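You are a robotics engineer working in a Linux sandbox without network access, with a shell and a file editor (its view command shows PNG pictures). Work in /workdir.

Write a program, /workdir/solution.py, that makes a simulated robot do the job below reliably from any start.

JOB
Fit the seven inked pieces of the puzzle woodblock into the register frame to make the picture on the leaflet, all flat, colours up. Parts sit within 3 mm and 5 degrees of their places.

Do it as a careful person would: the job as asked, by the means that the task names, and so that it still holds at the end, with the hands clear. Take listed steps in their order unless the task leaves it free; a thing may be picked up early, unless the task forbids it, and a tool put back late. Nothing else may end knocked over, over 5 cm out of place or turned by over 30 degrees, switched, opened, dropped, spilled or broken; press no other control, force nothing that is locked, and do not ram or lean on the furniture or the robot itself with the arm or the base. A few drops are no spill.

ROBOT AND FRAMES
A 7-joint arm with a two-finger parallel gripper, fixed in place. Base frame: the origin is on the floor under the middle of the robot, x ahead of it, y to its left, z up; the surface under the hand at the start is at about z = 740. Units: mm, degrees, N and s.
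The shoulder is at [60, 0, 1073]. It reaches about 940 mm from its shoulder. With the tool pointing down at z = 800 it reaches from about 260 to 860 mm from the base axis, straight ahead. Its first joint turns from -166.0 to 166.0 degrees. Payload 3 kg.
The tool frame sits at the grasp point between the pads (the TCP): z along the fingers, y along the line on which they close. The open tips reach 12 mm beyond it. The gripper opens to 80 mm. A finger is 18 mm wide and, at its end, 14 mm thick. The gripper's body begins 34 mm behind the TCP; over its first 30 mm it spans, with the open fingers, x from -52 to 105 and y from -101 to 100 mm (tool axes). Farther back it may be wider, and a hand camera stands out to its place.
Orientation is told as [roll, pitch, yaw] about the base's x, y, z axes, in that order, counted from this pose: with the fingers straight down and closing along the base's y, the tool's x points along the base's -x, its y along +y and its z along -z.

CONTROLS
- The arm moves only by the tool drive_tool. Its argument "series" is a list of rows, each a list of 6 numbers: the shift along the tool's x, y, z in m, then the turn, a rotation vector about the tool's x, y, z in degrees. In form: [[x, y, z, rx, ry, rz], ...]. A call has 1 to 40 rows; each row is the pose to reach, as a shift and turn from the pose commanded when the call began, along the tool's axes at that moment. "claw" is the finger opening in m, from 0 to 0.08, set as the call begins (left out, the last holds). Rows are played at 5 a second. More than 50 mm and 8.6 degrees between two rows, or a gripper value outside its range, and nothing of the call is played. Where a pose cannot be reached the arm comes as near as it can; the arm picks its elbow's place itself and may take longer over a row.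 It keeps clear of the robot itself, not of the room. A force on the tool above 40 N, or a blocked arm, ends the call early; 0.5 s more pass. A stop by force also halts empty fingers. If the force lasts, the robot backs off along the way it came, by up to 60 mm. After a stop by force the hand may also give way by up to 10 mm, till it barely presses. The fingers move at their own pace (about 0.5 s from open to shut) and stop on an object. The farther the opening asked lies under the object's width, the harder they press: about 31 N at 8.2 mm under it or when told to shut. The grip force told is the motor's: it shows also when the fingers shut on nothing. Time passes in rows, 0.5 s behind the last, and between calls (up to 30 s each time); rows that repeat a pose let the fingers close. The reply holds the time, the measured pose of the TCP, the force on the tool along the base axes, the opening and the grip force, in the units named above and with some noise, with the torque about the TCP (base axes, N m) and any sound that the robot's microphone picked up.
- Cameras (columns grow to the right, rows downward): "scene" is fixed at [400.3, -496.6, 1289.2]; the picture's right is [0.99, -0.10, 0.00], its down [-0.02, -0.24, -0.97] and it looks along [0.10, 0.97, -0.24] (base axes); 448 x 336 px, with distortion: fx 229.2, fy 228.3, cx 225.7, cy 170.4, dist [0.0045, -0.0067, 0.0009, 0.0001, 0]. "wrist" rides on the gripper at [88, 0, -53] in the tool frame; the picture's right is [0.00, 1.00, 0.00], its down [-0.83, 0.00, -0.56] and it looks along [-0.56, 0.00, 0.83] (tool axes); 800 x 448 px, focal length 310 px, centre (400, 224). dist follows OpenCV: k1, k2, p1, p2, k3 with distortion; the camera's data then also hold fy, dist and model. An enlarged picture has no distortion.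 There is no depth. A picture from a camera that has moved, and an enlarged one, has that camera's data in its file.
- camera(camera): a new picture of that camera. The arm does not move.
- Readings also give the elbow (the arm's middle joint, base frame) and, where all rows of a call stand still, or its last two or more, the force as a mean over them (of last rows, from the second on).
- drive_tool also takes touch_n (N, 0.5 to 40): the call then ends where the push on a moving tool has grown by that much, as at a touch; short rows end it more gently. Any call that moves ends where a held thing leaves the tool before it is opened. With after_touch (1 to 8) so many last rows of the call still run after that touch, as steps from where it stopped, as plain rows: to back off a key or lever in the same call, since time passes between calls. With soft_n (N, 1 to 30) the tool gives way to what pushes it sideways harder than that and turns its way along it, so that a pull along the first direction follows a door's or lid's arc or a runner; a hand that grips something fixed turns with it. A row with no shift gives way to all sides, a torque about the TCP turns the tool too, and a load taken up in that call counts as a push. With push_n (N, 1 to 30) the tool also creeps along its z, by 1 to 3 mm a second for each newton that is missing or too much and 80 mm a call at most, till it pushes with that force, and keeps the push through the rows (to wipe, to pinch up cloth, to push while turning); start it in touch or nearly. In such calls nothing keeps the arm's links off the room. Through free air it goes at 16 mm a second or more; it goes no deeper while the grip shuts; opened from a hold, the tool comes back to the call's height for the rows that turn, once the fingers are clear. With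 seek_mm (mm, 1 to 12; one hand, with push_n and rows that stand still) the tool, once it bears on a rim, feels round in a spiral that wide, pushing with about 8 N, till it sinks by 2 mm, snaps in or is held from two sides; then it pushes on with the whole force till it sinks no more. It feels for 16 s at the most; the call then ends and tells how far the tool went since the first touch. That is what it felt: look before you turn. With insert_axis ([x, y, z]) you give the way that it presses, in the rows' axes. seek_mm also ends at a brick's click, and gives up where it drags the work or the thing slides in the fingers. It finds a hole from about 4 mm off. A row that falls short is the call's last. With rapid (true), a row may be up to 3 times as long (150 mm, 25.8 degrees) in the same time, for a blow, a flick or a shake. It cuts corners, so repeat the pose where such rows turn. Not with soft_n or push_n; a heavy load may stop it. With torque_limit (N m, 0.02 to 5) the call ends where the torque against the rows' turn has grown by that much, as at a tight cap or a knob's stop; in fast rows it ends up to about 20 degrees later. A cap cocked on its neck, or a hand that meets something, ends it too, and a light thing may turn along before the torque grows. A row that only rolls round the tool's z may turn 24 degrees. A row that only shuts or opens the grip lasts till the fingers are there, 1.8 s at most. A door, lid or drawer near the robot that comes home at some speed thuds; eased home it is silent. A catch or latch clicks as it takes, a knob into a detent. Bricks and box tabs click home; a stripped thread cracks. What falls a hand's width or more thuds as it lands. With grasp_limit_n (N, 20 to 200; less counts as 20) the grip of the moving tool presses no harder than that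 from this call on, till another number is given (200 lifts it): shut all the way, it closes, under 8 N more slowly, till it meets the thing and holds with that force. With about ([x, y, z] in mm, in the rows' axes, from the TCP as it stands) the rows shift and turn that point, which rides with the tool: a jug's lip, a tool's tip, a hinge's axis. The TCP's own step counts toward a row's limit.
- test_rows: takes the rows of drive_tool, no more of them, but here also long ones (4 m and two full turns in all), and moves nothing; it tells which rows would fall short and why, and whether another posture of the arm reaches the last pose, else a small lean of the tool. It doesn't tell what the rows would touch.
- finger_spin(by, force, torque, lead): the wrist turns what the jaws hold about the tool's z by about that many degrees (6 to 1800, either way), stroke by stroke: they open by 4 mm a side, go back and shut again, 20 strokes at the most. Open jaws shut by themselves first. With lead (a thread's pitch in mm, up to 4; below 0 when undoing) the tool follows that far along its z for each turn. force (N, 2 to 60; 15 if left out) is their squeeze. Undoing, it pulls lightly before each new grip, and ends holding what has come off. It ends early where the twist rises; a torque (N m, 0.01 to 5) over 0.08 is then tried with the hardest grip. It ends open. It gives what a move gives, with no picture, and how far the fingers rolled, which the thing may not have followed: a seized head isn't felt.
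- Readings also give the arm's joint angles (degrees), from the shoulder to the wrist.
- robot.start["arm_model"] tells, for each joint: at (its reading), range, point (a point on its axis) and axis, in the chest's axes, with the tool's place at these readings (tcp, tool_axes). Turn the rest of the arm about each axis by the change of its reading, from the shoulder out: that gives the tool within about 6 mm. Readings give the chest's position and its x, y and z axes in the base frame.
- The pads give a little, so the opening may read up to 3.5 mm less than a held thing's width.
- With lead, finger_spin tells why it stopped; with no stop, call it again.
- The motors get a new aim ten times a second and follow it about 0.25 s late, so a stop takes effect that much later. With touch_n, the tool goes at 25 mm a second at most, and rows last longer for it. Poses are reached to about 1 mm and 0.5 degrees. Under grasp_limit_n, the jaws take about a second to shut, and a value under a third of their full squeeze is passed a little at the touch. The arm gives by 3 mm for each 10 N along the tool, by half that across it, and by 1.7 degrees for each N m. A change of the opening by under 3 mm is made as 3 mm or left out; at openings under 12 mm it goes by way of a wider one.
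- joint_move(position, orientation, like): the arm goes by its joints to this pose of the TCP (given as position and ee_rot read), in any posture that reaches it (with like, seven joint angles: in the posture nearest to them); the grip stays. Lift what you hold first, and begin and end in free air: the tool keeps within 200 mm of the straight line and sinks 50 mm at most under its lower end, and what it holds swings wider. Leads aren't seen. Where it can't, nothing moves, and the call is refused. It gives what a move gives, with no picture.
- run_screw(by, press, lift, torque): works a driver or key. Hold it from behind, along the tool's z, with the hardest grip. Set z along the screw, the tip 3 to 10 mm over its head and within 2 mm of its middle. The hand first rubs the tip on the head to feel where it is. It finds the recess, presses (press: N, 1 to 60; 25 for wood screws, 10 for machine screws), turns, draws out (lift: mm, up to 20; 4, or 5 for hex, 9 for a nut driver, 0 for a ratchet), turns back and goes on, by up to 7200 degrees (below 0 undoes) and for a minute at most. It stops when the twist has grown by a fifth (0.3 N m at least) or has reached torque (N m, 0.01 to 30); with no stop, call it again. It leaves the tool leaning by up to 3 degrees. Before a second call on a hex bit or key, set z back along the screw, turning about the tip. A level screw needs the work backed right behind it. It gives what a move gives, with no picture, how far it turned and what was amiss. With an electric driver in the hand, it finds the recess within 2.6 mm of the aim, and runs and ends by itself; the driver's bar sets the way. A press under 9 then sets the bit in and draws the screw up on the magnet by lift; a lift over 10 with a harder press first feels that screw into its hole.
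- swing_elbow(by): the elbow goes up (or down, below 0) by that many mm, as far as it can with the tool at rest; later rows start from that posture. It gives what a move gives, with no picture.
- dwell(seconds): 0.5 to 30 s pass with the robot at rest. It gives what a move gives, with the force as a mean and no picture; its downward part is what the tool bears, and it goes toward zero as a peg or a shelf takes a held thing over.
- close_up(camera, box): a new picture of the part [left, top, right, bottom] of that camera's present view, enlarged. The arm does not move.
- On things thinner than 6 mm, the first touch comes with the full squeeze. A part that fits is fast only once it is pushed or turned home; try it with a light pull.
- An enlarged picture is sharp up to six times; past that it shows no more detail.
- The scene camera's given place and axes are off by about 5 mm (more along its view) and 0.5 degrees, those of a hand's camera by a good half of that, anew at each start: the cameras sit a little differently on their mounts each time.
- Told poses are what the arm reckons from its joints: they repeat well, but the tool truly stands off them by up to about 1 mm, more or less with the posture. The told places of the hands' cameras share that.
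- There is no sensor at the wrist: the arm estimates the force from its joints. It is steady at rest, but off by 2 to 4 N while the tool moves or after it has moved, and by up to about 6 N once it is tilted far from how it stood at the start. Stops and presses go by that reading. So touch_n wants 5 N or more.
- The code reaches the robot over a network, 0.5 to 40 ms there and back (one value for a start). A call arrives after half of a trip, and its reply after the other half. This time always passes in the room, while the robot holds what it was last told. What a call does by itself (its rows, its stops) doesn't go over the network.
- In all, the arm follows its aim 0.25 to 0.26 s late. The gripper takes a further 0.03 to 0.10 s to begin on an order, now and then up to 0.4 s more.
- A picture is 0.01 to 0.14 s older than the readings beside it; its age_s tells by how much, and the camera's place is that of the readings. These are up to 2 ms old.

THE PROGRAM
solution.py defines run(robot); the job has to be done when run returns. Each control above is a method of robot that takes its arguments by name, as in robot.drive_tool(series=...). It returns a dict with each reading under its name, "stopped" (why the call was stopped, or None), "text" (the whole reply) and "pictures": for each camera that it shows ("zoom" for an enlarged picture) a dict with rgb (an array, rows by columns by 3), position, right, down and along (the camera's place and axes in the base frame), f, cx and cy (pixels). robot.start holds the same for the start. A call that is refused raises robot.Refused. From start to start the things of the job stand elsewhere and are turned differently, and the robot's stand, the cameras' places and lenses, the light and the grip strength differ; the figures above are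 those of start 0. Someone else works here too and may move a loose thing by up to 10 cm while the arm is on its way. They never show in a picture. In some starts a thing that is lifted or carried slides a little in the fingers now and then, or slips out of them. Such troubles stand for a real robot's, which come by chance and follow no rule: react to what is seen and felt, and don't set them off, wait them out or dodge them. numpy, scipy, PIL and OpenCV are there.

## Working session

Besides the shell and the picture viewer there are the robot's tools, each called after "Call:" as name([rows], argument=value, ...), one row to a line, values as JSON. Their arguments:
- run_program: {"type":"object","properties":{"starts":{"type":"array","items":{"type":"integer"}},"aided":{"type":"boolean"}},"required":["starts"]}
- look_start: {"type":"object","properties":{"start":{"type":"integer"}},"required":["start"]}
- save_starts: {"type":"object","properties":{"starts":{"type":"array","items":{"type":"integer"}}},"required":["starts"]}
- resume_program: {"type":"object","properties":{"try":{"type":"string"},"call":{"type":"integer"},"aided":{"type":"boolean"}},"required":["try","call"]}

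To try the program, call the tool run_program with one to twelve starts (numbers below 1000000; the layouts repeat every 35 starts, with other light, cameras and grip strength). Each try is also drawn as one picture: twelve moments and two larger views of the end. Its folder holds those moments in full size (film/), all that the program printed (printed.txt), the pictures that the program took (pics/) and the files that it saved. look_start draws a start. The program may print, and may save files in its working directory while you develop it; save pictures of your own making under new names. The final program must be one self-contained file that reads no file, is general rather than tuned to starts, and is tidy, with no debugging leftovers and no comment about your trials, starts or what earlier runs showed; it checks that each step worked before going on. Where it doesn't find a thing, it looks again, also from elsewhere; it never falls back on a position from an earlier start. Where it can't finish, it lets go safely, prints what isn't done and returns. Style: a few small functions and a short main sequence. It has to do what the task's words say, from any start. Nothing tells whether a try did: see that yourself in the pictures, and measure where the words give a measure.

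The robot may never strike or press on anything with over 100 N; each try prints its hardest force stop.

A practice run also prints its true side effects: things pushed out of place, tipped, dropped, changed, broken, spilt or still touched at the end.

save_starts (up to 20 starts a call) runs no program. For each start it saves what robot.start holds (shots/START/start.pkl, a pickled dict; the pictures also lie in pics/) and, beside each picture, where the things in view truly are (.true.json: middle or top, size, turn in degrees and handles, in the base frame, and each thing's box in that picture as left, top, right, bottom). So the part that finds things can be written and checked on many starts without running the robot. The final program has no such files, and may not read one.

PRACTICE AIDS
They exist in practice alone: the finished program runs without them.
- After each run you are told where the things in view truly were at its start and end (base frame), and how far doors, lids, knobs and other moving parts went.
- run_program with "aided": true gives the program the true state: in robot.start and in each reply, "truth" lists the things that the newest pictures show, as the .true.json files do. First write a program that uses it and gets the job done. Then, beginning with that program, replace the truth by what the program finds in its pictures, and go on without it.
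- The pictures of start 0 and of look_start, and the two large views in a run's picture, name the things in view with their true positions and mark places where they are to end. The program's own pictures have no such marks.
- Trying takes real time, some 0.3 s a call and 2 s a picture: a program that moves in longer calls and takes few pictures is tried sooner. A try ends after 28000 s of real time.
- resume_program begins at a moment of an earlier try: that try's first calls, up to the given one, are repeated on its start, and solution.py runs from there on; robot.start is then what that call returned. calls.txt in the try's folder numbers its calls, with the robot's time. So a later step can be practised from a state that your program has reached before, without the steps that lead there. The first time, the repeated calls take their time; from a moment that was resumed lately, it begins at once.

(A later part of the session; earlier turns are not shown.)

```bash
cd /workdir && wc -l main.py && cat main.py | sed -n 1,420p
```

```text
962 main.py
"""Fit the seven pieces of the puzzle woodblock into the register frame.

Lengths are in mm and angles in degrees. A pose is a 4 x 4 matrix in the base frame.
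The frame's axes: x to the picture's right, y away from the FOOT rail, origin on the rails' top.
A piece's axes are parallel to these when it is in its place; its origin is amid its inked face.
The hand's axes: origin at the TCP, z up the fingers, y along their closing line, camera at -x.
An aim is a pose of the hand as [x, y, z, yaw, pitch, roll].
"""
from itertools import islice, product

import cv2
import numpy as np
from scipy.optimize import least_squares
from scipy.spatial.transform import Rotation

TABLE, FLOOR, RAIL = 740.0, 749.0, 761.0
THICK = 23.1
LYING, SEATED = TABLE + THICK, FLOOR + THICK     # height of the inked face
TIP = 12.0                                       # fingertips below the TCP
CARRY = 807.0                                    # TCP height that takes a piece over all others
SHOULDER = np.array([60.0, 0.0, 1073.0])
HAND_TO_TOOL = np.diag([-1.0, 1.0, -1.0])
CAMERA = np.array([[0, 0.826, 0.563, -88], [1, 0, 0, 0], [0, 0.563, -0.826, 53], [0, 0, 0, 1]])

POCKET, RAILS, PLATE = (83, 61), (104, 82.3), (124, 87.5)    # half sizes
TICKS = np.array([(-83, -73), (83, -73), (83, 73), (-83, 73)])

# Colours are Lab, in a picture scaled so that the table is mid grey.
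GREY, WOOD, PAPER = (53, 0, 0), (54, 11, 25), (76, 2, 2)

# In the order of the leaflet's steps: the ink; how far the fingertips go below the inked face;
# grips as x, y, closing direction, width; the outline in the frame.
PUZZLE = {
    "hull": (
        (39, 36, 20), 8, "-27.2,-23,90,23.3 -14.7,-23,90,23.3 -40.1,-23,90,23.3",
        "-61.9,-12.6 -57.5,-24.9 -49.9,-34.5 -4.4,-34.7 3.6,-23.7 7.8,-12.9 6.7,-11.3 -60.9,-11.3"),
    "sea": (
        (31, 15, -35), 8, "34.5,-43.6,90,34.1 7.8,-41,90,39.3 -15.5,-48,90,25.3",
        "-82.6,-59.4 -81.5,-60.6 81.5,-60.6 82.6,-59.4 82.6,-26.2 76,-23.9 69.2,-21.8 62,-21.3 55.4,-22.7 "
        "41.9,-26.9 34.4,-27.6 27.6,-26.1 14.3,-21.9 5.9,-21.3 4,-24.7 -3.9,-35.4 -50.3,-35.3 -59.4,-24.1 "
        "-69.3,-27.1 -75.6,-27.6 -82.6,-26.6"),
    "headland": (
        (40, -18, 13), 5, "42,-11.6,96,28.8 70.4,-9.1,114,36.8",
        "7.2,-20.4 14.3,-20.9 27.9,-25.3 34.6,-26.7 41.7,-26.1 55.3,-21.8 61.9,-20.4 69.4,-20.9 81.3,-24.6 "
        "82.6,-23.6 82.6,15.3 81.2,16.4 64.7,7.4 54.8,4.1 36.3,2.2 28.2,0.6 19,-3.7 9.4,-11.2 6.4,-19.1"),
    "sail": (
        (78, 1, 8), 5, "-19,25,90,71.2 -28.8,-2.4,8,52.2",
        "-53.3,-10.5 -2.7,-10.6 -1.6,-9.3 -11.2,59.8 -12.2,60.6 -19.9,60.6 -32.7,43.9 -39.4,33.8 -44.2,24.8 "
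        "-48,15.8 -50.9,6.7 -54.3,-9.2"),
    "sky": (
        (57, 29, 3), 8, "43.1,49.5,90,22.4 4.9,25,90,71.2 61.6,34.2,90,52.8",
        "-0.7,-9.8 0.4,-10.6 8.9,-10.6 18.2,-3.2 28.7,1.8 28.8,3.3 25.6,6.6 22.8,12.4 21.7,19.2 22.7,25.6 "
        "25.8,31.7 30.5,36.4 36.6,39.4 43.1,40.4 49.6,39.4 55.4,36.5 60.3,31.8 63.4,25.7 64.4,19.2 "
        "63.5,12.8 61.9,9.1 63.5,7.8 82.6,18.3 82.6,59.6 81.6,60.6 -9.4,60.6 -10.4,59.4"),
    "sun": (
        (65, 1, 55), 4, "42.8,21.5,97,35.8 43,19.1,9,40.7 43,19.1,-27,40.7 43,19.1,45,40.7",
        "26.6,6.7 31.4,2.2 36.9,3.2 46.2,3.9 55.1,5.1 59.5,6.6 62.7,12.8 63.6,18.8 62.7,25.1 59.5,31.3 "
        "54.9,35.8 49.2,38.6 43.3,39.6 36.9,38.6 31.2,35.7 26.3,30.9 23.6,25.2 22.5,18.7 23.5,12.9"),
    "cloud": (
        (38, 22, -25), 6, "-61.8,45.3,-30,49.9 -67.6,-1,0,29.9",
        "-82.6,-25.1 -76.3,-26.5 -69.4,-26.1 -60.2,-23.3 -59.5,-22 -63.4,-10.5 -55.4,-10.3 -51.6,7.2 "
        "-48.6,16.4 -45.1,24.7 -38.8,36.4 -22.3,59.4 -23.2,60.6 -81.4,60.6 -82.6,59.1"),
}

# How far a fit may stray: x, y, z, yaw, pitch, roll.
FLAT = np.array([20, 20, 0.3, 20, 0.1, 0.1])
HELD = np.array([10, 2, 5, 8, 10, 0.2])
SET = np.array([1.5, 1.5, 0.2, 1.5, 0.1, 0.1])
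FREE = np.array([20, 20, 20, 20, 20, 20])


def log(*things):
    with open("log.txt", "a") as file:
        print(*[np.round(t, 2).tolist() if isinstance(t, (np.ndarray, float)) else t for t in things], file=file)


class Trouble(Exception):
    """The job can't go on."""


# ---------------------------------------------------------------- geometry

def pose_at(x=0.0, y=0.0, z=0.0, yaw=0.0, pitch=0.0, roll=0.0):
    pose = np.eye(4)
    pose[:3, :3] = Rotation.from_euler("ZYX", [yaw, pitch, roll], degrees=True).as_matrix()
    pose[:3, 3] = x, y, z
    return pose


def numbers_of(pose):
    return np.r_[pose[:3, 3], Rotation.from_matrix(pose[:3, :3]).as_euler("ZYX", degrees=True)]


def apply(pose, points):
    """Points of two or three coordinates, carried by a pose."""
    points = np.asarray(points, float)
    return points @ pose[:3, :points.shape[-1]].T + pose[:3, 3]


def wrap(angle):
    return (angle + 180) % 360 - 180


def bearing(point):
    return np.degrees(np.arctan2(point[1] - SHOULDER[1], point[0] - SHOULDER[0]))


def heading(angle):
    return np.array([np.cos(np.radians(angle)), np.sin(np.radians(angle))])


def aim_of(pose):
    """The aim for a pose of the hand, its yaw counted within the wrist's travel."""
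    aim = numbers_of(pose)
    middle = bearing(aim) + 45
    aim[3] = middle + wrap(aim[3] - middle)
    return aim


def raised(aim, by):
    return aim + [0, 0, by, 0, 0, 0]


def tilt(pose):
    return np.degrees(np.arccos(min(pose[2, 2], 1.0)))


def rectangle(half_x, half_y):
    return np.array([(-1, -1), (1, -1), (1, 1), (-1, 1)]) * [half_x, half_y]


def grid(centre, half, cell):
    steps = np.arange(-round(half / cell), round(half / cell) + 1) * cell
    return np.stack(np.meshgrid(steps + centre[0], steps + centre[1]), -1).astype(float)


def along_edges(polygon, spacing):
    """Points round an anticlockwise polygon, and the outward normals there."""
    points, normals = [], []
    for start, edge in zip(polygon, np.roll(polygon, -1, 0) - polygon):
        length = np.linalg.norm(edge)
        count = int(np.ceil(length / spacing))
        points += [start + edge * (i + 0.5) / count for i in range(count)]
        normals += [edge[::-1] * [1, -1] / length] * count
    return np.array(points), np.array(normals)


def distance(points, polygon):
    """How far points lie outside a polygon, seen from above; negative inside."""
    polygon = polygon[:, :2]
    edges = np.roll(polygon, -1, 0) - polygon
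    offsets = points[..., None, :2] - polygon
    share = np.clip((offsets * edges).sum(-1) / (edges ** 2).sum(-1), 0, 1)
    nearest = np.linalg.norm(offsets - share[..., None] * edges, axis=-1).min(-1)
    level = (offsets[..., 1] < 0) != (offsets[..., 1] < edges[:, 1])
    left = (edges[:, 0] * offsets[..., 1] - edges[:, 1] * offsets[..., 0]) * edges[:, 1] > 0
    return np.where((level & left).sum(-1) % 2, -nearest, nearest)


def finger_tips(opening):
    """Points round the ends of both fingers, in the hand's axes."""
    end = along_edges(rectangle(9, 7.5), 3)[0]
    return np.array([(x, side * (opening / 2 + 7.5 + y), -TIP) for side in (-1, 1) for x, y in end])


class Piece:
    """The shape of a piece about its own middle, and where it was last seen."""

    def __init__(self, name):
        self.name = name
        self.ink, self.bite, grips, outline = PUZZLE[name]
        outline, self.grips = (np.array([item.split(",") for item in text.split()], float)
                               for text in (outline, grips))
        inner = grid((0, 0), 85, 2).reshape(-1, 2)
        depth = -distance(inner, outline)
        self.home = inner[depth > 0].mean(0)
        self.outline = outline - self.home
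        self.grips[:, :2] -= self.home
        self.face = inner[depth > 3] - self.home
        self.edge, self.normals = along_edges(self.outline, 1.0)
        self.nearest = np.linalg.norm(self.edge[:, None] - self.face, axis=-1).argsort(1)
        self.pose = None
        self.failed_grips = []

    def rim(self):
        return apply(self.pose, self.outline)

    def pinches(self):
        """Every fair way to take the piece across its outline, as x, y, closing direction, width."""
        for direction in range(0, 180, 15):
            along, across = self.edge @ heading(direction), self.edge @ heading(direction + 90)
            for middle in np.arange(across.min() + 6, across.max() - 6, 6):
                wide, narrow = (along[abs(across - middle) < half] for half in (10, 5))
                if np.ptp(wide) < 72 and np.ptp(wide) - np.ptp(narrow) < 3:
                    x, y, _ = apply(pose_at(yaw=direction), ((wide.max() + wide.min()) / 2, middle))
                    yield x, y, direction, np.ptp(wide)


# ---------------------------------------------------------------- seeing

class View:
    """A picture of the wrist camera, with what the fingers hide blanked out."""

    def __init__(self, picture, hand, opening, mount):
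        self.told = np.eye(4)
        self.told[:3] = np.column_stack([picture[k] for k in ("right", "down", "along", "position")])
        self.told[:3, :3] = Rotation.from_matrix(self.told[:3, :3]).as_matrix()
        self.focal = picture["f"]
        self.centre = np.array([picture["cx"], picture["cy"]]) - 0.5
        self.mount = mount
        self.hand = hand
        self.rgb = np.array(picture["rgb"], np.float32)
        for side in (-1, 1):
            for sections in (((-13, 10, 16), (9, 11, 19)), ((9, 11, 19), (36, 13, 30))):
                self.hide(apply(hand, [(x, side * (opening / 2 + y), z) for z, half, thick in sections
                                       for x in (-half, half) for y in (-0.5, thick)]))

    def project(self, points):
        seen = apply(np.linalg.inv(self.told @ self.mount), points)
        return self.centre + self.focal * seen[..., :2] / np.maximum(seen[..., 2:], 1)

    def hide(self, corners):
        hull = cv2.convexHull(np.round(self.project(corners)).astype(np.int32))
        self.rgb[cv2.fillConvexPoly(np.zeros(self.rgb.shape[:2], np.uint8), hull, 1) > 0] = np.nan

    def sample(self, pixels):
        pixels = np.clip(pixels, -9, 9999).astype(np.float32)
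        return cv2.remap(self.rgb, pixels, None, cv2.INTER_LINEAR, borderValue=(np.nan,) * 3)

    def colours(self, pose, cells):
        """The colours of a grid of points in the xy plane of a pose."""
        return self.sample(self.project(apply(pose, cells)))


def top_views(views, cells, height):
    """The pictures laid out on a level plane, in Lab with the table as mid grey."""
    layers = []
    for view in views:
        rgb = view.colours(pose_at(z=height), cells)
        greys = rgb[np.ptp(rgb, axis=-1) < 0.27 * rgb.max(-1)]
        if len(greys) > 200:
            scaled = np.nan_to_num(rgb) * 0.5 / np.percentile(greys, 45, axis=0)
            lab = cv2.cvtColor(np.clip(scaled, 0, 1).astype(np.float32), cv2.COLOR_RGB2Lab)
            layers.append(np.where(np.isnan(rgb), np.nan, lab))
    return np.array(layers).reshape(-1, *cells.shape[:2], 3)


def likeness(layers, colour):
    """From 0 to 1, how much each cell has this colour in the pictures that show it."""
    hue_span = 7 + 0.25 * np.hypot(*colour[1:])
    alike = 1 / (1 + (((layers - colour) / [15, hue_span, hue_span]) ** 2).sum(-1) ** 2)
    return np.nansum(alike, 0) / np.maximum(np.isfinite(alike).sum(0), 1)


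def match(scores, cells, inside, around, yaws):
    """Where and at what yaw the scores are highest in one polygon against its surroundings.

    around is the margin that counts as surroundings, or a polygon. Gives contrast, x, y, yaw.
    """
    cell = cells[0, 1, 0] - cells[0, 0, 0]
    patch = grid((0, 0), np.linalg.norm(inside, axis=1).max() + 16, cell)
    depth = -distance(patch, inside)
    within = np.clip(0.5 + depth / cell, 0, 1)
    ring = (1 - within) * (depth > -around if np.isscalar(around) else distance(patch, around) < 0)
    kernel = (within / within.sum() - ring / ring.sum()).astype(np.float32)
    found = []
    for yaw in yaws:
        turn = cv2.getRotationMatrix2D((len(patch) // 2,) * 2, -float(yaw), 1)
        contrast = cv2.filter2D(scores.astype(np.float32), -1, cv2.warpAffine(kernel, turn, kernel.shape),
                                borderType=cv2.BORDER_CONSTANT)
        best = np.unravel_index(contrast.argmax(), contrast.shape)
        found.append((contrast[best], *cells[best], yaw))
    return max(found)


def trace_ink(view, piece, pose, reach):
    """Look across a piece's expected edge for the end of its ink.

    Gives the pixels where it ends, the directions looked in, and which points were in sight and found.
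    """
    pixels = view.project(apply(pose, piece.edge))
    tangents = view.project(apply(pose, piece.edge + piece.normals[:, ::-1] * [-1, 1])) - pixels
    scale = np.linalg.norm(tangents, axis=1)
    across = tangents[:, ::-1] * [-1, 1] / scale[:, None]
    count = int(2 * reach * np.median(scale)) + 6
    steps = np.arange(-count, count + 1) / 2
    lines = view.sample(pixels[:, None] + across[:, None] * steps[:, None])
    inks = view.colours(pose, piece.face[None])[0][piece.nearest[:, :int(20 + 25 * reach)]]
    in_sight = np.isfinite(lines[:, count - 6:count + 7]).all((1, 2)) & np.isfinite(inks).any((1, 2))
    change = np.zeros_like(lines)
    change[in_sight] = lines[in_sight] - np.nanmedian(inks[in_sight], 1, keepdims=True)
    unlike = np.linalg.norm(change - 0.5 * change.mean(-1, keepdims=True), axis=-1)
    beyond = np.fmin.accumulate(unlike[:, ::-1], 1)[:, ::-1]
    contrast = np.nan_to_num((beyond[:, 6:] - unlike[:, :-6]) / (beyond[:, 6:] + unlike[:, :-6] + 25))
    rough = steps[contrast.argmax(1) + 3]
    middles = (steps[1:] + steps[:-1]) / 2
    for _ in range(2):
        rise = np.fmax(np.diff(unlike), 1e-3) ** 2 * (abs(middles - rough[:, None]) < 2)
        rough = (rise * middles).sum(1) / rise.sum(1)
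    return pixels + across * rough[:, None], across, in_sight, in_sight & (contrast.max(1) > 0.2)


def fit(view, piece, guess, slack, reaches=(5, 2, 0.7, 0.3), axes=np.eye(4)):
    """The pose near a guess at which a piece's outline lies on its ink, and the share of it that does.

    slack tells how far the piece may stray along and about axes that are given in its own.
    """
    def moved(shift):
        return guess @ axes @ pose_at(*shift) @ np.linalg.inv(axes)

    def misses(shift):
        expected = view.project(apply(moved(shift), piece.edge[found]))
        return ((expected - pixels[found]) * across[found]).sum(1) / noise

    def costs(shift):
        miss = misses(shift)
        return np.r_[np.sign(miss) * np.sqrt(np.log1p(miss ** 2) * 40 / len(miss)), shift / slack]

    shift = np.zeros(6)
    per_mm = view.focal / np.linalg.norm(guess[:3, 3] - view.told[:3, 3])
    for reach in reaches:
        pixels, across, in_sight, found = trace_ink(view, piece, moved(shift), reach)
        if found.mean() < 0.2:
            return guess, 0.0
        noise = max(0.4, per_mm * max(0.1, reach / 4))
        shift = least_squares(costs, shift, max_nfev=25).x
    share = (abs(misses(shift)) < 2.5).sum() / in_sight.sum()
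    log("   fit", piece.name, "sight", in_sight.mean(), "share", share, "rms", float(np.median(abs(misses(shift)))), "shift", shift)
    return moved(shift), share


def fit_resting(view, piece, guess):
    """Like fit, for a piece at rest: flat on the table or in the pocket, if it may be."""
    pose, share = fit(view, piece, guess, FREE)
    x, y, z, yaw = numbers_of(pose)[:4]
    height = min(LYING, SEATED, key=lambda height: abs(z - height))
    if share > 0.5 and tilt(pose) < 3.5 and abs(z - height) < 3:
        flat = fit(view, piece, pose_at(x, y, height, yaw), FLAT, (2, 0.7, 0.3))
        if flat[1] > share - 0.1:
            return flat
    return pose, share


def search(views, piece, cells, height):
    """A rough pose of a piece somewhere on a level grid, or None."""
    scores = likeness(top_views(views, cells, height), piece.ink)
    contrast, x, y, yaw = match(scores, cells, piece.outline, 7, range(0, 360, 6))
    log("   search", piece.name, height, float(contrast), x, y, yaw)
    return pose_at(x, y, height, yaw) if contrast > 0.25 else None


def find_ticks(view, frame, reach):
    """The register ticks on the rails, as (number, pixel) for each that shows."""
    cell, ticks = 0.15, []
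    patch = grid((0, 0), 9, cell)[:, 47:-47]
    line = np.exp(-(patch[..., 0] / 0.35) ** 2) * np.clip((7.3 - abs(patch[..., 1])) / 0.6, 0, 1)
    for number, tick in enumerate(TICKS):
        cells = grid(tick, 9 + reach, cell)
        red = view.colours(frame, cells)[..., 0]
        if np.isnan(red).mean() > 0.5:
            continue
        red = np.nan_to_num(red, nan=np.nanmedian(red))
        darkness = cv2.morphologyEx(red, cv2.MORPH_BLACKHAT, np.ones((1, 15)))
        scores = cv2.matchTemplate(darkness, line.astype(np.float32), cv2.TM_CCOEFF_NORMED)
        row, column = np.unravel_index(scores.argmax(), scores.shape)
        if scores.max() > 0.65:
            middle = cells[row + line.shape[0] // 2, column + line.shape[1] // 2]
            ticks.append((number, view.project(apply(frame, middle))))
    return ticks


def calibrate(sightings, frame):
    """The frame's pose and the camera's error on its mount, from (view, ticks) pairs."""
    def costs(unknown):
        misses = []
        for view, ticks in sightings:
            view.mount = pose_at(*unknown[4:])
            per_mm = view.focal / np.linalg.norm(frame[:3, 3] - view.told[:3, 3])
            misses += [(view.project(apply(frame @ pose_at(*unknown[:4]), TICKS[number])) - pixel) / per_mm
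                       for number, pixel in ticks]
        return np.r_[np.ravel(misses) / 0.2, unknown / [20, 20, 0.4, 10, 3, 3, 3, 0.3, 0.3, 0.3]]

    result = least_squares(costs, np.zeros(10), loss="soft_l1", f_scale=2)
    log("calibrate", result.x, "rms", float(np.std(result.fun[:-10]) * 0.2), float(abs(result.fun[:-10]).max() * 0.2))
    return frame @ pose_at(*result.x[:4]), pose_at(*result.x[4:])


def lettering(view, frame):
    """How much dark print there is where the word FOOT belongs."""
    red = view.colours(frame, grid((0, -73.5), 20, 0.4)[33:-33])[..., 0]
    return np.mean(red < 0.65 * np.nanmedian(red))


def find_leaflet(views, frame):
    """The pose of the leaflet's lower front edge, its y axis pointing behind it, or None."""
    cells = grid((0, 260), 380, 2.5)
    layers = top_views(views, apply(frame, cells)[..., :2], TABLE + 2)
    scores = (likeness(layers, PAPER) - likeness(layers, GREY)) * (cells[..., 1] > PLATE[1])
    contrast, x, y, yaw = match(scores, cells, rectangle(210, 5) + [0, 5], rectangle(224, 11) - [0, 1],
                                np.arange(-45, 45, 1.5))
    log("leaflet", float(contrast), x, y, yaw)
    return frame @ pose_at(x, y, TABLE - frame[2, 3], yaw) if contrast > 0.45 else None


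# ---------------------------------------------------------------- moving

HAND_CORNERS = np.array([(x, side * y, z) for side in (-1, 1) for x, y, z in (
    (25, 101, 34), (-25, 101, 34), (32, 101, 100), (-32, 101, 100), (52, 45, 34), (-105, 40, 34),
    (-115, 40, 80), (10, 55, -12), (-10, 55, -12))])
HAND_BOTTOM = np.array([(x, y, 34) for half_y, xs in ((100, (-25, 25)), (45, (-105, 52)))
                        for x in xs for y in np.linspace(-half_y, half_y, 9)])


def wrist_of(aim):
    """Where the arm's last two links meet."""
    up = pose_at(*aim)[:3, 2]
    outward = np.r_[heading(bearing(aim[:3] + 207 * up)), 0]
    outward -= up * (outward @ up)
    return aim[:3] + 207 * up - 88 * outward / np.linalg.norm(outward)
```

```bash
cd /workdir && cat main.py | sed -n 420,1000p
```

```text
def in_reach(aim, nearest=190):
    return nearest < np.linalg.norm(wrist_of(aim) - SHOULDER) < 708 and abs(aim[3] - bearing(aim) - 45) < 165


def clearance(aim, leaflet, load=()):
    """The room between the leaflet's stand and the hand, its load and the forearm."""
    hand, wrist = pose_at(*aim), wrist_of(aim)
    span = np.linalg.norm(wrist - SHOULDER)
    line = (wrist - SHOULDER) / span
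    up = np.array([0, 0, 1]) - line * line[2]
    along = (327 ** 2 - 393 ** 2 + span ** 2) / (2 * span)
    elbow = SHOULDER + line * along + up / np.linalg.norm(up) * np.sqrt(max(327 ** 2 - along ** 2, 0))
    corners = apply(hand, [*HAND_CORNERS, *load])
    links = np.vstack([apply(hand, [(0, 0, 140), (0, 0, 207)]), np.linspace(wrist, elbow, 9)])
    x, y, z = apply(np.linalg.inv(leaflet), np.vstack([corners, links])).T
    room = np.max([abs(x) - 210, 0.45 * z - 0.89 * y, y - 193, z - 265], 0)
    return min(room[:len(corners)].min(), room[len(corners):].min() - 65)


class Arm:
    """Moves the hand to aims and takes pictures with the wrist camera."""

    def __init__(self, robot):
        self.robot = robot
        self.reply = robot.start
        self.aim = aim_of(self.pose())
        self.mount = np.eye(4)

    def pose(self):
        return pose_at(*self.reply["position"], *self.reply["ee_rot"][::-1])

    def error(self):
        """How far the hand stands off its aim."""
        error = numbers_of(self.pose()) - self.aim
        return np.r_[error[:3], wrap(error[3:])]

    def play(self, aims, **options):
        """Run one row for each aim; False if the arm was stopped or fell short."""
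        origin = np.linalg.inv(pose_at(*self.aim))
        steps = [origin @ pose_at(*aim) for aim in aims]
        rows = [[*HAND_TO_TOOL @ step[:3, 3] / 1000,
                 *HAND_TO_TOOL @ Rotation.from_matrix(step[:3, :3]).as_rotvec(degrees=True)] for step in steps]
        self.reply = self.robot.drive_tool(series=np.array(rows).tolist(), **options)
        self.aim = np.array(aims[-1], float)
        error = self.error()
        arrived = not self.reply["stopped"] and abs(error[:3]).max() < 6 and abs(error[3:]).max() < 3
        if not arrived:
            log("  NOT ARRIVED", self.aim, error, self.reply["stopped"], self.reply["ft_force"], self.reply["text"].split("\n")[-1])
        if not arrived or abs(error[:3]).max() > 1.8:
            self.aim += error
        return arrived

    def move(self, *goals, step=40.0, **options):
        """Go straight from goal to goal, by so many mm a row; False if that didn't work."""
        aims = [self.aim]
        for goal in goals:
            way = goal - aims[-1]
            count = max(np.linalg.norm(way[:3]) / step, abs(way[3:]).sum() / 8)
            aims += list(np.linspace(aims[-1], goal, int(count) + 2)[1:])
        aims = aims[1:] + aims[-1:]
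        return all(self.play(aims[i:i + 40], **options) for i in range(0, len(aims), 40))

    def raise_elbow(self):
        """Bring the elbow back over the hand if it has wandered to a side."""
        if abs((self.reply["elbow"] - SHOULDER)[:2] @ heading(bearing(self.aim) + 90)) > 70:
            log("  ELBOW", self.reply["elbow"], self.aim)
            try:
                self.reply = self.robot.swing_elbow(by=400)
            except self.robot.Refused as refusal:
                log("  refused", refusal)
                return
            log("  elbow now", self.reply["elbow"], self.error())

    def settle(self, goal, within):
        """Get as near to a goal as asked; a dying wobble frees the joints from their friction."""
        wobble = np.array([1.5, 1.5, 1.0, 1.0, 0.6, 0.6])
        self.move(goal)
        for attempt in range(12):
            error = self.error()
            if np.hypot(*error[:2]) + 0.6 * abs(error[3:]).max() < within * (1 + attempt / 8) and abs(error[2]) < 0.6:
                log("   settled", attempt, error)
                return True
            self.aim += 0.6 * error
            self.play([goal + wobble * size for size in (1, -0.8, 0.6, -0.45, 0.3, -0.2, 0.1, 0, 0)])
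        log("   unsettled", self.error())
        return abs(self.error()).max() < 1.5

    def grip(self, opening):
        self.play([self.aim], claw=float(np.clip(opening, 0, 80)) / 1000)
        return self.reply["grip_width"]

    def look(self, points=None):
        """A picture; with points, enlarged to the part that shows them."""
        if points is None:
            picture = self.robot.camera(camera="wrist")["pictures"]["wrist"]
        else:
            seen = apply(np.linalg.inv(self.pose() @ CAMERA @ self.mount), points)
            pixels = np.clip((400, 224) + 310.5 * seen[:, :2] / np.maximum(seen[:, 2:], 1), 0, (800, 448))
            half = np.array([25, 14]) * np.clip(np.ceil(max((np.ptp(pixels, axis=0) + 36) / (50, 28))), 3, 16)
            middle = np.clip(np.round((pixels.min(0) + pixels.max(0)) / 2), half, (800, 448) - half)
            box = np.r_[middle - half, middle + half].astype(int).tolist()
            picture = self.robot.close_up(camera="wrist", box=box)["pictures"]["zoom"]
        return View(picture, self.pose(), self.reply["grip_width"], self.mount)


def station(angle, radius=430, height=1130):
    """An aim high over everything, looking out along a bearing."""
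    return np.array([*SHOULDER[:2] + radius * heading(angle), height, angle, 8, 0])


def aim_looking_at(point, yaw, above):
    """The upright aim that has a point in the middle of the picture, from so far above it."""
    back = (above + 53) * 0.682 - 88
    return aim_of(pose_at(*point[:2] - back * heading(yaw), point[2] + above, yaw))


# ---------------------------------------------------------------- the job

class Job:
    def __init__(self, robot):
        self.arm = Arm(robot)
        self.pieces = [Piece(name) for name in PUZZLE]
        self.frame = self.leaflet = self.area = None

    # ---- getting about

    def safe(self, aim, load=(), margin=10):
        return in_reach(aim) and clearance(aim, self.leaflet, load) > margin

    def travel(self, goal, load=()):
        """Go to a goal over the pieces, as low as the leaflet allows; False if that didn't work."""
        self.arm.raise_elbow()
        start = self.arm.aim
        margin = min(8, clearance(start, self.leaflet, load) - 1)
        for up, back in product((0, 60, 130, 200, 300), (0, 40, 80, 130)):
            height = max(start[2], goal[2], CARRY + up)
            above = [np.r_[aim[:2], height, aim[3:]] for aim in (start, goal)]
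            aside = [aim - np.r_[back * self.leaflet[:2, 1], 0, 0, 0, 0] for aim in above]
            way = [above[0], *aside, above[1], goal]
            steps = [aim for a, b in zip(way, way[1:]) for aim in np.linspace(a, b, 16)]
            if all(clearance(aim, self.leaflet, load) > margin for aim in steps) and (
                    back == 0 or all(map(in_reach, aside))):
                arrived = self.arm.move(*way, step=20 if len(load) else 40)
                self.arm.raise_elbow()
                return arrived
        log("  no way to", goal)
        return False

    def sweep_to(self, goal):
        """Swing to a station, above the height of the leaflet."""
        start = self.arm.aim
        angles = np.linspace(bearing(start), bearing(goal), 4)[1:-1]
        way = [station(angle, height=goal[2]) for angle in angles]
        self.arm.move(np.r_[start[:2], max(start[2], goal[2] - 40), start[3:]])
        return self.arm.move(*way, goal)

    # ---- finding things

    def survey(self, radius=430, height=1130):
        """Pictures of the whole table."""
        angles = sorted((-70, -42, -14, 14, 42, 70), reverse=bearing(self.arm.aim) > 0)
        views = []
        for angle in angles:
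            self.sweep_to(station(angle, radius, height))
            views.append(self.arm.look())
        return views

    def find_frame(self, views):
        """The frame's pose, proved by its ticks and turned by its lettering, or None."""
        cells = grid((450, 0), 900, 4)
        layers = top_views(views, cells, RAIL - 5)
        scores = likeness(layers, WOOD) - likeness(layers, GREY)
        for _ in range(3):
            contrast, x, y, yaw = match(scores, cells, rectangle(*PLATE) * 1.02, 16, range(0, 180, 3))
            log("frame", float(contrast), x, y, yaw)
            frame = pose_at(x, y, RAIL, yaw)
            self.sweep_to(station(bearing((x, y))))
            view = self.arm.look(apply(frame, rectangle(*PLATE)))
            ticks = find_ticks(view, frame, 14)
            if len(ticks) >= 3:
                frame = calibrate([(view, ticks)], frame)[0]
                log("lettering", lettering(view, frame), lettering(view, frame @ pose_at(yaw=180)))
                return max(frame, frame @ pose_at(yaw=180), key=lambda pose: lettering(view, pose))
            scores[np.linalg.norm(cells - (x, y), axis=-1) < 60] = 0
        return None

    def measure_frame(self):
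        """Look at the frame from all round: this fixes both the frame and the camera's mount."""
        sightings = []
        for turn in (0, -80, 90, 170):
            aim = aim_looking_at(self.frame[:3, 3], bearing(self.frame[:3, 3]) + turn, 125)
            if self.safe(aim) and in_reach(aim, 230) and self.travel(aim):
                view = self.arm.look(apply(self.frame, TICKS * 1.15))
                sightings.append((view, find_ticks(view, self.frame, 9)))
        if sum(len(ticks) >= 3 for _, ticks in sightings) < 2:
            raise Trouble("the frame can't be measured")
        self.frame = calibrate(sightings, self.frame)[0]
        self.frame, self.arm.mount = calibrate([(view, find_ticks(view, self.frame, 3)) for view, _ in sightings], self.frame)

    def spot_pieces(self, views, pieces):
        """Rough poses from a survey; the leaflet's own pictures of the pieces don't count."""
        for view in views:
            view.mount = self.arm.mount
            view.hide(apply(self.leaflet, [(x, y, z) for x in (-212, 212) for y, z in ((0, 0), (135, 265))]))
        for piece in pieces:
            piece.pose = search(views, piece, grid(self.frame[:2, 3], 690, 3), LYING)

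    def prepare(self):
        for radius, height in ((430, 1130), (340, 1200), (540, 1100)):
            views = self.survey(radius, height)
            self.frame = self.find_frame(views)
            self.leaflet = None if self.frame is None else find_leaflet(views, self.frame)
            if self.leaflet is not None:
                break
        else:
            raise Trouble("the frame and its leaflet weren't found")
        self.measure_frame()
        self.spot_pieces(views, self.pieces)
        known = [piece.rim() for piece in self.pieces if piece.pose is not None]
        corners = np.vstack([apply(self.frame, rectangle(*PLATE)), *known])[:, :2]
        self.area = cv2.convexHull(corners.astype(np.float32))[:, 0].astype(float)
        log("FRAME", numbers_of(self.frame), "LEAFLET", numbers_of(self.leaflet))

    def recognise(self, view, piece, cells, heights):
        """Find a piece in a picture, where it was or else on a grid; True if it shows."""
        pose, share = (None, 0) if piece.pose is None else fit_resting(view, piece, piece.pose)
        for height in heights:
            guess = search([view], piece, cells, height) if share < 0.93 else None
            if guess is not None:
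                pose, share = max((pose, share), fit_resting(view, piece, guess), key=lambda found: found[1])
        if share > 0.72:
            piece.pose = pose
        return share > 0.72

    def inspect(self, piece):
        """Look closely where a piece was, and note the others round it; True if it shows."""
        in_frame = self.in_pocket(piece)
        spot = (self.frame if in_frame else piece.pose)[:3, 3]
        looks = [aim_looking_at(spot, bearing(spot) + turn, above)
                 for above in (125, 200, 280) for turn in (0, 70, -70, 140)]
        for aim in [aim for aim in looks if self.safe(aim) and in_reach(aim, 245)][:2]:
            self.travel(aim)
            self.arm.grip(80)
            view = self.arm.look(apply(self.frame, rectangle(*RAILS)) if in_frame else None)
            cells = grid(spot, 160, 1.6)
            if self.recognise(view, piece, cells, (LYING, SEATED, LYING + 14, SEATED + THICK)):
                for other in self.pieces:
                    if other is not piece and self.in_pocket(other) == in_frame:
                        self.recognise(view, other, cells, (SEATED if in_frame else LYING,))
                return True
            in_frame = False
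        return False

    def locate(self, piece):
        """Find a piece where it was, or else anywhere on the table."""
        if piece.pose is not None and self.inspect(piece):
            return True
        for radius, height in ((430, 1130), (540, 1100)):
            self.spot_pieces(self.survey(radius, height), [piece])
            if piece.pose is not None and self.inspect(piece):
                return True
        return False

    # ---- places in the frame

    def place_of(self, piece, x=0.0, y=0.0, up=0.0):
        return self.frame @ pose_at(piece.home[0] + x, piece.home[1] + y, SEATED - RAIL + up)

    def offset(self, piece):
        return numbers_of(np.linalg.inv(self.place_of(piece)) @ piece.pose)

    def stray(self, piece):
        """How far a piece is off its place, at its worst corner and seen from above."""
        return np.linalg.norm((piece.rim() - apply(self.place_of(piece), piece.outline))[:, :2], axis=1).max()

    def in_pocket(self, piece):
        return piece.pose is not None and self.stray(piece) < 14 and piece.pose[2, 3] < SEATED + 12

    def flat(self, piece):
        return self.in_pocket(piece) and abs(piece.rim()[:, 2] - SEATED).max() < 1.5

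    def seated(self, piece):
        return self.flat(piece) and np.hypot(*self.offset(piece)[:2]) < 2.5 and abs(self.offset(piece)[3]) < 3.8

    def gap(self, piece, points, height):
        """How near points come to the other pieces, and to the parts of the frame above a height."""
        gaps = [distance(points, other.rim()).min(-1) for other in self.pieces
                if other is not piece and other.pose is not None and other.rim()[:, 2].max() > height - 1]
        local = apply(np.linalg.inv(self.frame), points)
        if height < RAIL + 1:
            outer = rectangle(*RAILS if height > FLOOR - 3 else PLATE)
            gaps.append(np.maximum(distance(local, outer), -distance(local, rectangle(*POCKET))).min(-1))
        return np.min([np.full(points.shape[:-2], 99.0), *gaps], 0)

    # ---- picking up

    def can_take(self, piece, hand, opening):
        """Whether the hand has room at a pose, with its fingers round a piece."""
        fingers, body = apply(hand, finger_tips(opening)), apply(hand, HAND_BOTTOM)
        return (self.safe(aim_of(hand)) and body[:, 2].min() > TABLE + 6
                and self.gap(piece, fingers, fingers[:, 2].min()) > 2.5
                and self.gap(piece, body[body[:, 2] <= body[:, 2].min() + 12], body[:, 2].min() - 3) > 8)

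    def grip_options(self, piece, pose):
        """The ways to take a piece at a pose and set it in its place, the best first."""
        options = []
        for (rank, (x, y, direction, width)), flip in product(enumerate(piece.grips), (-90, 90)):
            hold = pose_at(x, y, TIP - piece.bite, direction + flip)
            take, give = aim_of(pose @ hold), aim_of(self.place_of(piece) @ hold)
            if self.safe(give) and self.can_take(piece, pose @ hold, min(width + 10, 80)):
                strain = sum(max(abs(aim[3] - bearing(aim) - 45) - 135, 0) / 12 for aim in (take, give))
                cost = 2 * rank + strain + 10 * piece.failed_grips.count((rank, flip))
                options.append((cost, (rank, flip), hold, width))
        return sorted(options, key=lambda option: option[:2])

    def take(self, piece, hold, width):
        """Close the fingers on a piece, after a last look at it; True if they have it."""
        arm, opening = self.arm, min(width + 10, 80)
        if not self.travel(raised(aim_of(piece.pose @ hold), 45)):
            return False
        arm.grip(opening)
        pose, share = fit_resting(arm.look(piece.rim()), piece, piece.pose)
        if share < 0.7 or np.linalg.norm(pose[:3, 3] - piece.pose[:3, 3]) > 4:
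            log("  moved?", share)
            return False
        piece.pose = pose
        goal = aim_of(pose @ hold)
        arm.settle(raised(goal, TIP + 7 - hold[2, 3]), 0.8)
        held = arm.move(goal, step=4, touch_n=7) and abs(arm.grip(0) - width + 1) < 4
        log("  take", piece.name, held, arm.reply["grip_width"], width, arm.reply["finger_force"], arm.error())
        if not held:
            self.let_go(opening)
        return held

    def let_go(self, opening):
        self.arm.grip(opening)
        return self.arm.move(raised(self.arm.aim, 35), step=15)

    def slides(self, piece):
        """Shifts over the table to where a piece can be taken, the shortest first."""
        edge = apply(piece.pose, piece.edge[::3])
        bottom = edge[:, 2].min() - THICK
        room = min(self.gap(piece, edge, bottom) - 0.7, 6)
        for length, angle in product((35, 60, 90, 120, 160, 200), sorted(range(-165, 181, 15), key=abs)):
            shift = np.r_[length * heading(bearing(piece.pose[:3, 3]) + 180 + angle), 0]
            path = edge + np.linspace(0, 1, length // 6)[:, None, None] * shift
            x, y, _ = apply(np.linalg.inv(self.leaflet), path).T
            to_leaflet = np.maximum(abs(x) - 210, abs(y - 96) - 97).min(0)
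            if (distance(path[-1], self.area).max() < 25 and to_leaflet.min() > min(to_leaflet[0] - 0.7, 10)
                    and self.gap(piece, path, bottom).min() > room
                    and all(self.grip_options(piece, pose_at(*shift * share) @ piece.pose) for share in (0.7, 1))):
                yield shift

    def fetch_plan(self, piece):
        """A grip, leaning if need be, and a shift that brings a piece to where it can be taken upright."""
        pinches = sorted(piece.pinches(), key=lambda pinch: np.hypot(*pinch[:2]))
        shifts = list(islice(self.slides(piece), 8))
        for lean, (x, y, direction, width), flip in product((0, 15, -15, 25, -25, 35, 42), pinches, (-90, 90)):
            hold = pose_at(x, y, -2, direction + flip, lean)
            key = (x, y, direction + flip, lean)
            if key not in piece.failed_grips and self.can_take(piece, piece.pose @ hold, min(width + 10, 80)):
                for shift in shifts:
                    way = [pose_at(*shift * share) @ piece.pose @ hold for share in np.linspace(0.1, 1, 10)]
                    if all(self.can_take(piece, hand, width + 6) for hand in way):
                        return key, hold, width, shift
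        return None

    def fetch(self, piece):
        """Slide a piece over the table to where it can be taken; False if there is no way to."""
        plan = self.fetch_plan(piece)
        if plan is None:
            return False
        key, hold, width, shift = plan
        log("  fetch", piece.name, np.array(key), width, shift)
        if self.take(piece, hold, width):
            start = self.arm.aim
            self.arm.move(raised(start, 1.5), start + np.r_[shift[:2], 1.5, 0, 0, 0], step=12)
            piece.pose = self.arm.pose() @ np.linalg.inv(hold)
            self.let_go(width + 12)
        else:
            piece.failed_grips.append(key)
        return True

    # ---- setting in

    def holding(self, width):
        return abs(self.arm.reply["grip_width"] - width + 1) < 6

    def measure_hold(self, piece, hold):
        """The hand's pose in the axes of the piece that it holds, as the camera sees it, or None."""
        guess = self.arm.pose() @ np.linalg.inv(hold)
        view = self.arm.look(apply(guess, piece.outline))
        pose, share = fit(view, piece, guess, HELD, (6, 3, 1.5, 0.7, 0.3), hold)
        return np.linalg.inv(pose) @ view.hand if share > 0.65 else None

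    def measure_neighbours(self, piece, hold):
        """Look past a held piece at those in the pocket."""
        view = self.arm.look()
        held = view.hand @ np.linalg.inv(hold)
        view.hide(np.vstack([apply(held @ pose_at(z=z), piece.outline * 1.04) for z in (0, -THICK)]))
        for other in self.pieces:
            if other is not piece and self.flat(other):
                pose, share = fit(view, other, other.pose, SET, (1.5, 0.7, 0.3))
                if share > 0.75:
                    other.pose = pose

    def best_shift(self, piece, within, wanted, height):
        """The least shift off its place that gives a piece the wanted room at a height."""
        best = np.zeros(2)
        for half, cell in ((within, within / 6), (within / 6, 0.1)):
            shifts = grid(best, half, cell).reshape(-1, 2)
            gaps = self.gap(piece, apply(self.place_of(piece), piece.edge[::2] + shifts[:, None]), height)
            index = np.argmax(np.minimum(gaps, wanted) - 0.1 * np.linalg.norm(shifts, axis=1))
            best = shifts[index]
        log("  shift", height, best, gaps[index])
        return best

    def drop_height(self, piece, hold, width):
        """How far over the pocket's floor a piece is when the fingers are just clear of all else."""
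        fingers = apply(self.place_of(piece) @ hold, np.vstack([finger_tips(width), finger_tips(width + 7)]))
        under = SEATED if self.gap(piece, fingers, SEATED - 3) < 1 else RAIL
        return max(under + 0.2 - fingers[:, 2].min(), 0.0)

    def lower(self, goal):
        """Go down gently; False if something is in the way."""
        self.arm.move(goal, step=1.2, touch_n=9)
        log("   lower", numbers_of(self.arm.pose()) - goal, self.arm.reply["ft_force"])
        return self.arm.pose()[2, 3] < goal[2] + 1.5

    def insert(self, piece, hold, width):
        """Lift a held piece, set it into its place and let go; False if it is still held or was lost.

        It enters beside its place, clear of its neighbours, and moves over before it meets the rails.
        """
        arm = self.arm

        def aim(shift, up):
            return aim_of(self.place_of(piece, *shift, up) @ hold)

        load = apply(np.linalg.inv(hold) @ pose_at(z=-THICK), piece.outline)
        if not (arm.move(raised(arm.aim, 28), step=10) and self.travel(aim((0, 0), THICK + 7), load)):
            return False
        for attempt in range(4):
            hold = self.measure_hold(piece, hold) if self.holding(width) else None
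            if hold is None or tilt(hold) > 12 or self.drop_height(piece, hold, width) > 11:
                return False
            log("  hold", numbers_of(hold))
            self.measure_neighbours(piece, hold)
            entry = self.best_shift(piece, 7, 2 + attempt / 2, SEATED - 3)
            rest = self.best_shift(piece, 2, 0.4, RAIL - 3) if piece.name == "sun" else np.zeros(2)
            drop = self.drop_height(piece, hold, width)
            arm.settle(aim(entry, THICK + 3), 0.3)
            if self.lower(aim(entry, THICK - 6)):
                arm.move(aim(rest, THICK - 8), step=1.2)
                if self.lower(aim(rest, drop)) or arm.pose()[2, 3] < aim(rest, 9)[2]:
                    piece.pose = self.place_of(piece)
                    self.let_go(width + 6)
                    return True
            arm.move(raised(arm.aim, 12), aim((0, 0), THICK + 7), step=8)
        return False

    def put_back(self, piece, hold, width):
        """Set a piece down where it was taken from, if it is still held."""
        arm = self.arm
        if self.holding(width):
            goal = aim_of(piece.pose @ hold)
            self.travel(raised(goal, 30), [(0, 0, -30)])
            arm.move(goal, step=3, touch_n=6)
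        else:
            log("  LOST", piece.name, arm.pose()[:3, 3], arm.reply["time_s"])
            piece.pose = arm.pose() @ np.linalg.inv(hold)
        self.let_go(width + 10)

    def push_home(self, piece):
        """Push a piece in the pocket toward its place with the shut fingers; False if no push would help."""
        place, pushes = self.place_of(piece), []
        lying = apply(np.linalg.inv(place) @ piece.pose, piece.edge)[:, :2]
        for direction, flip in product(range(0, 360, 6), (0, 180)):
            def extent(edge, half):
                return (edge @ heading(direction))[abs(edge @ heading(direction + 90)) < half].max(initial=0)

            start, end = (place @ pose_at(*heading(direction) * (reach + 9), TIP - 8, direction + flip)
                          for reach in (extent(lying, 17) + 3, extent(piece.edge, 14) - 0.3))
            gain = extent(lying, 14) - extent(piece.edge, 14)
            slant = extent(piece.edge, 14) - extent(piece.edge, 4)
            fingers = np.vstack([apply(hand, finger_tips(0)) for hand in (start, end)])
            if gain > 0.7 and slant < 2.5 and self.safe(aim_of(start)) and self.gap(piece, fingers, SEATED - 8) > 1:
                strain = abs(aim_of(start)[3] - bearing(start[:3, 3]) - 45) / 1000
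                pushes.append((gain - 0.5 * slant - strain, direction, aim_of(start), aim_of(end)))
        if not pushes:
            return False
        gain, direction, start, end = max(pushes, key=lambda push: push[0])
        log("  push", piece.name, direction, gain)
        self.arm.grip(0)
        if self.travel(raised(start, 25)) and self.arm.move(start, step=4, touch_n=6):
            self.arm.move(end, step=1.2, touch_n=8)
            log("  pushed", numbers_of(self.arm.pose()) - end)
            self.arm.move(start, step=4)
        self.arm.move(raised(self.arm.aim, 25))
        return True

    def tidy(self):
        """Push home what has strayed in the pocket, so that there is room for the rest."""
        for piece in self.pieces:
            for _ in range(3):
                if not (self.flat(piece) and self.stray(piece) > 1.4 and self.push_home(piece) and self.inspect(piece)):
                    break
                log("  after push", piece.name, self.offset(piece))

    def fit_in(self, piece):
        """Work on one piece until it is seen flat in the pocket."""
        for _ in range(7):
            if not self.locate(piece):
                return
            log("LOCATED", piece.name, numbers_of(piece.pose), "offset", self.offset(piece), "t", self.arm.reply["time_s"])
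            if self.flat(piece):
                return
            options = self.grip_options(piece, piece.pose)
            if not options:
                if not self.fetch(piece):
                    return
                continue
            cost, grip, hold, width = options[0]
            log("  grip", cost, grip)
            if not self.take(piece, hold, width):
                piece.failed_grips.append(grip)
            elif not self.insert(piece, hold, width):
                self.put_back(piece, hold, width)


def run(robot):
    job = Job(robot)
    job.prepare()
    for piece in job.pieces:
        job.fit_in(piece)
        job.tidy()
    job.inspect(job.pieces[0])
    for piece in job.pieces:
        if piece.pose is not None:
            log("END", piece.name, job.seated(piece), job.offset(piece))
    print(" ".join(f"{piece.name}:" + ("%.1f,%.1f,%.1f" % tuple(job.offset(piece)[[0, 1, 3]]) if job.seated(piece) else "NO") for piece in job.pieces))
```

```bash
cd /workdir; cat dev/show.sh dev/mk.sh dev/tools.py; ls runs dev
```

```text
#!/bin/sh
# condensed log of a run
grep -v "^   fit\|^   search\|settled" /workdir/runs/$1/log.txt | sed 's/stopped in row/row/g; s/; the commanded pose.*of the row//; s/; the commanded pose now lies on the row.s line, as far along as the tool got//g; s/the force on the tool changed by as much as was asked/TOUCH/g' | cut -c1-${2:-170}
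#!/bin/sh
# builds solution.py from main.py, with an optional experiment appended
cd /workdir
if [ -n "$1" ]; then cat main.py dev/$1.py > solution.py; else cp main.py solution.py; fi
import sys,json,pickle,glob; sys.path.insert(0,'/workdir')
import main
from main import *
from PIL import Image
np.set_printoptions(suppress=True,linewidth=200)
def load_pic(path):
    d=json.load(open(path.replace('.png','.json'))); d['rgb']=np.array(Image.open(path).convert('RGB')); return d
def view_of(path,mount,opening=80):
    p=load_pic(path)
    told=np.eye(4); told[:3]=np.column_stack([p[k] for k in ("right","down","along","position")])
    return View(p,told@np.linalg.inv(CAMERA),opening,mount)
dev:
assem.pkl
assem.py
ba2.py
ba3.py
ba4.py
ba_frame.py
base.py
edges.py
exp_nudge.py
exp_release.py
exp_scale.py
grips.py
he25.pkl
m0.png
m1.png
m2.png
meas_frame.py
mk.sh
mont.py
mosaic.py
outl.pkl
outl.py
poly.pkl
polyfit.py
reach.py
rescale.py
show.sh
stats.py
survey_prog.py
t1.py
test_survey.py
tools.py
v.png
v2.png

runs:
002_start1
004_start25
005_start25
006_start25
007_start25
008_start31
009_start0
009_start1
009_start10
009_start13
009_start16
009_start2
009_start24
009_start28
009_start5
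009_start6
009_start9
010_start25
011_start0
011_start25
011_start9
012_start0
012_start25
012_start3
013_start3
014_start3
015_start3
016_start0
016_start3
017_start0
017_start2
017_start25
017_start3
```

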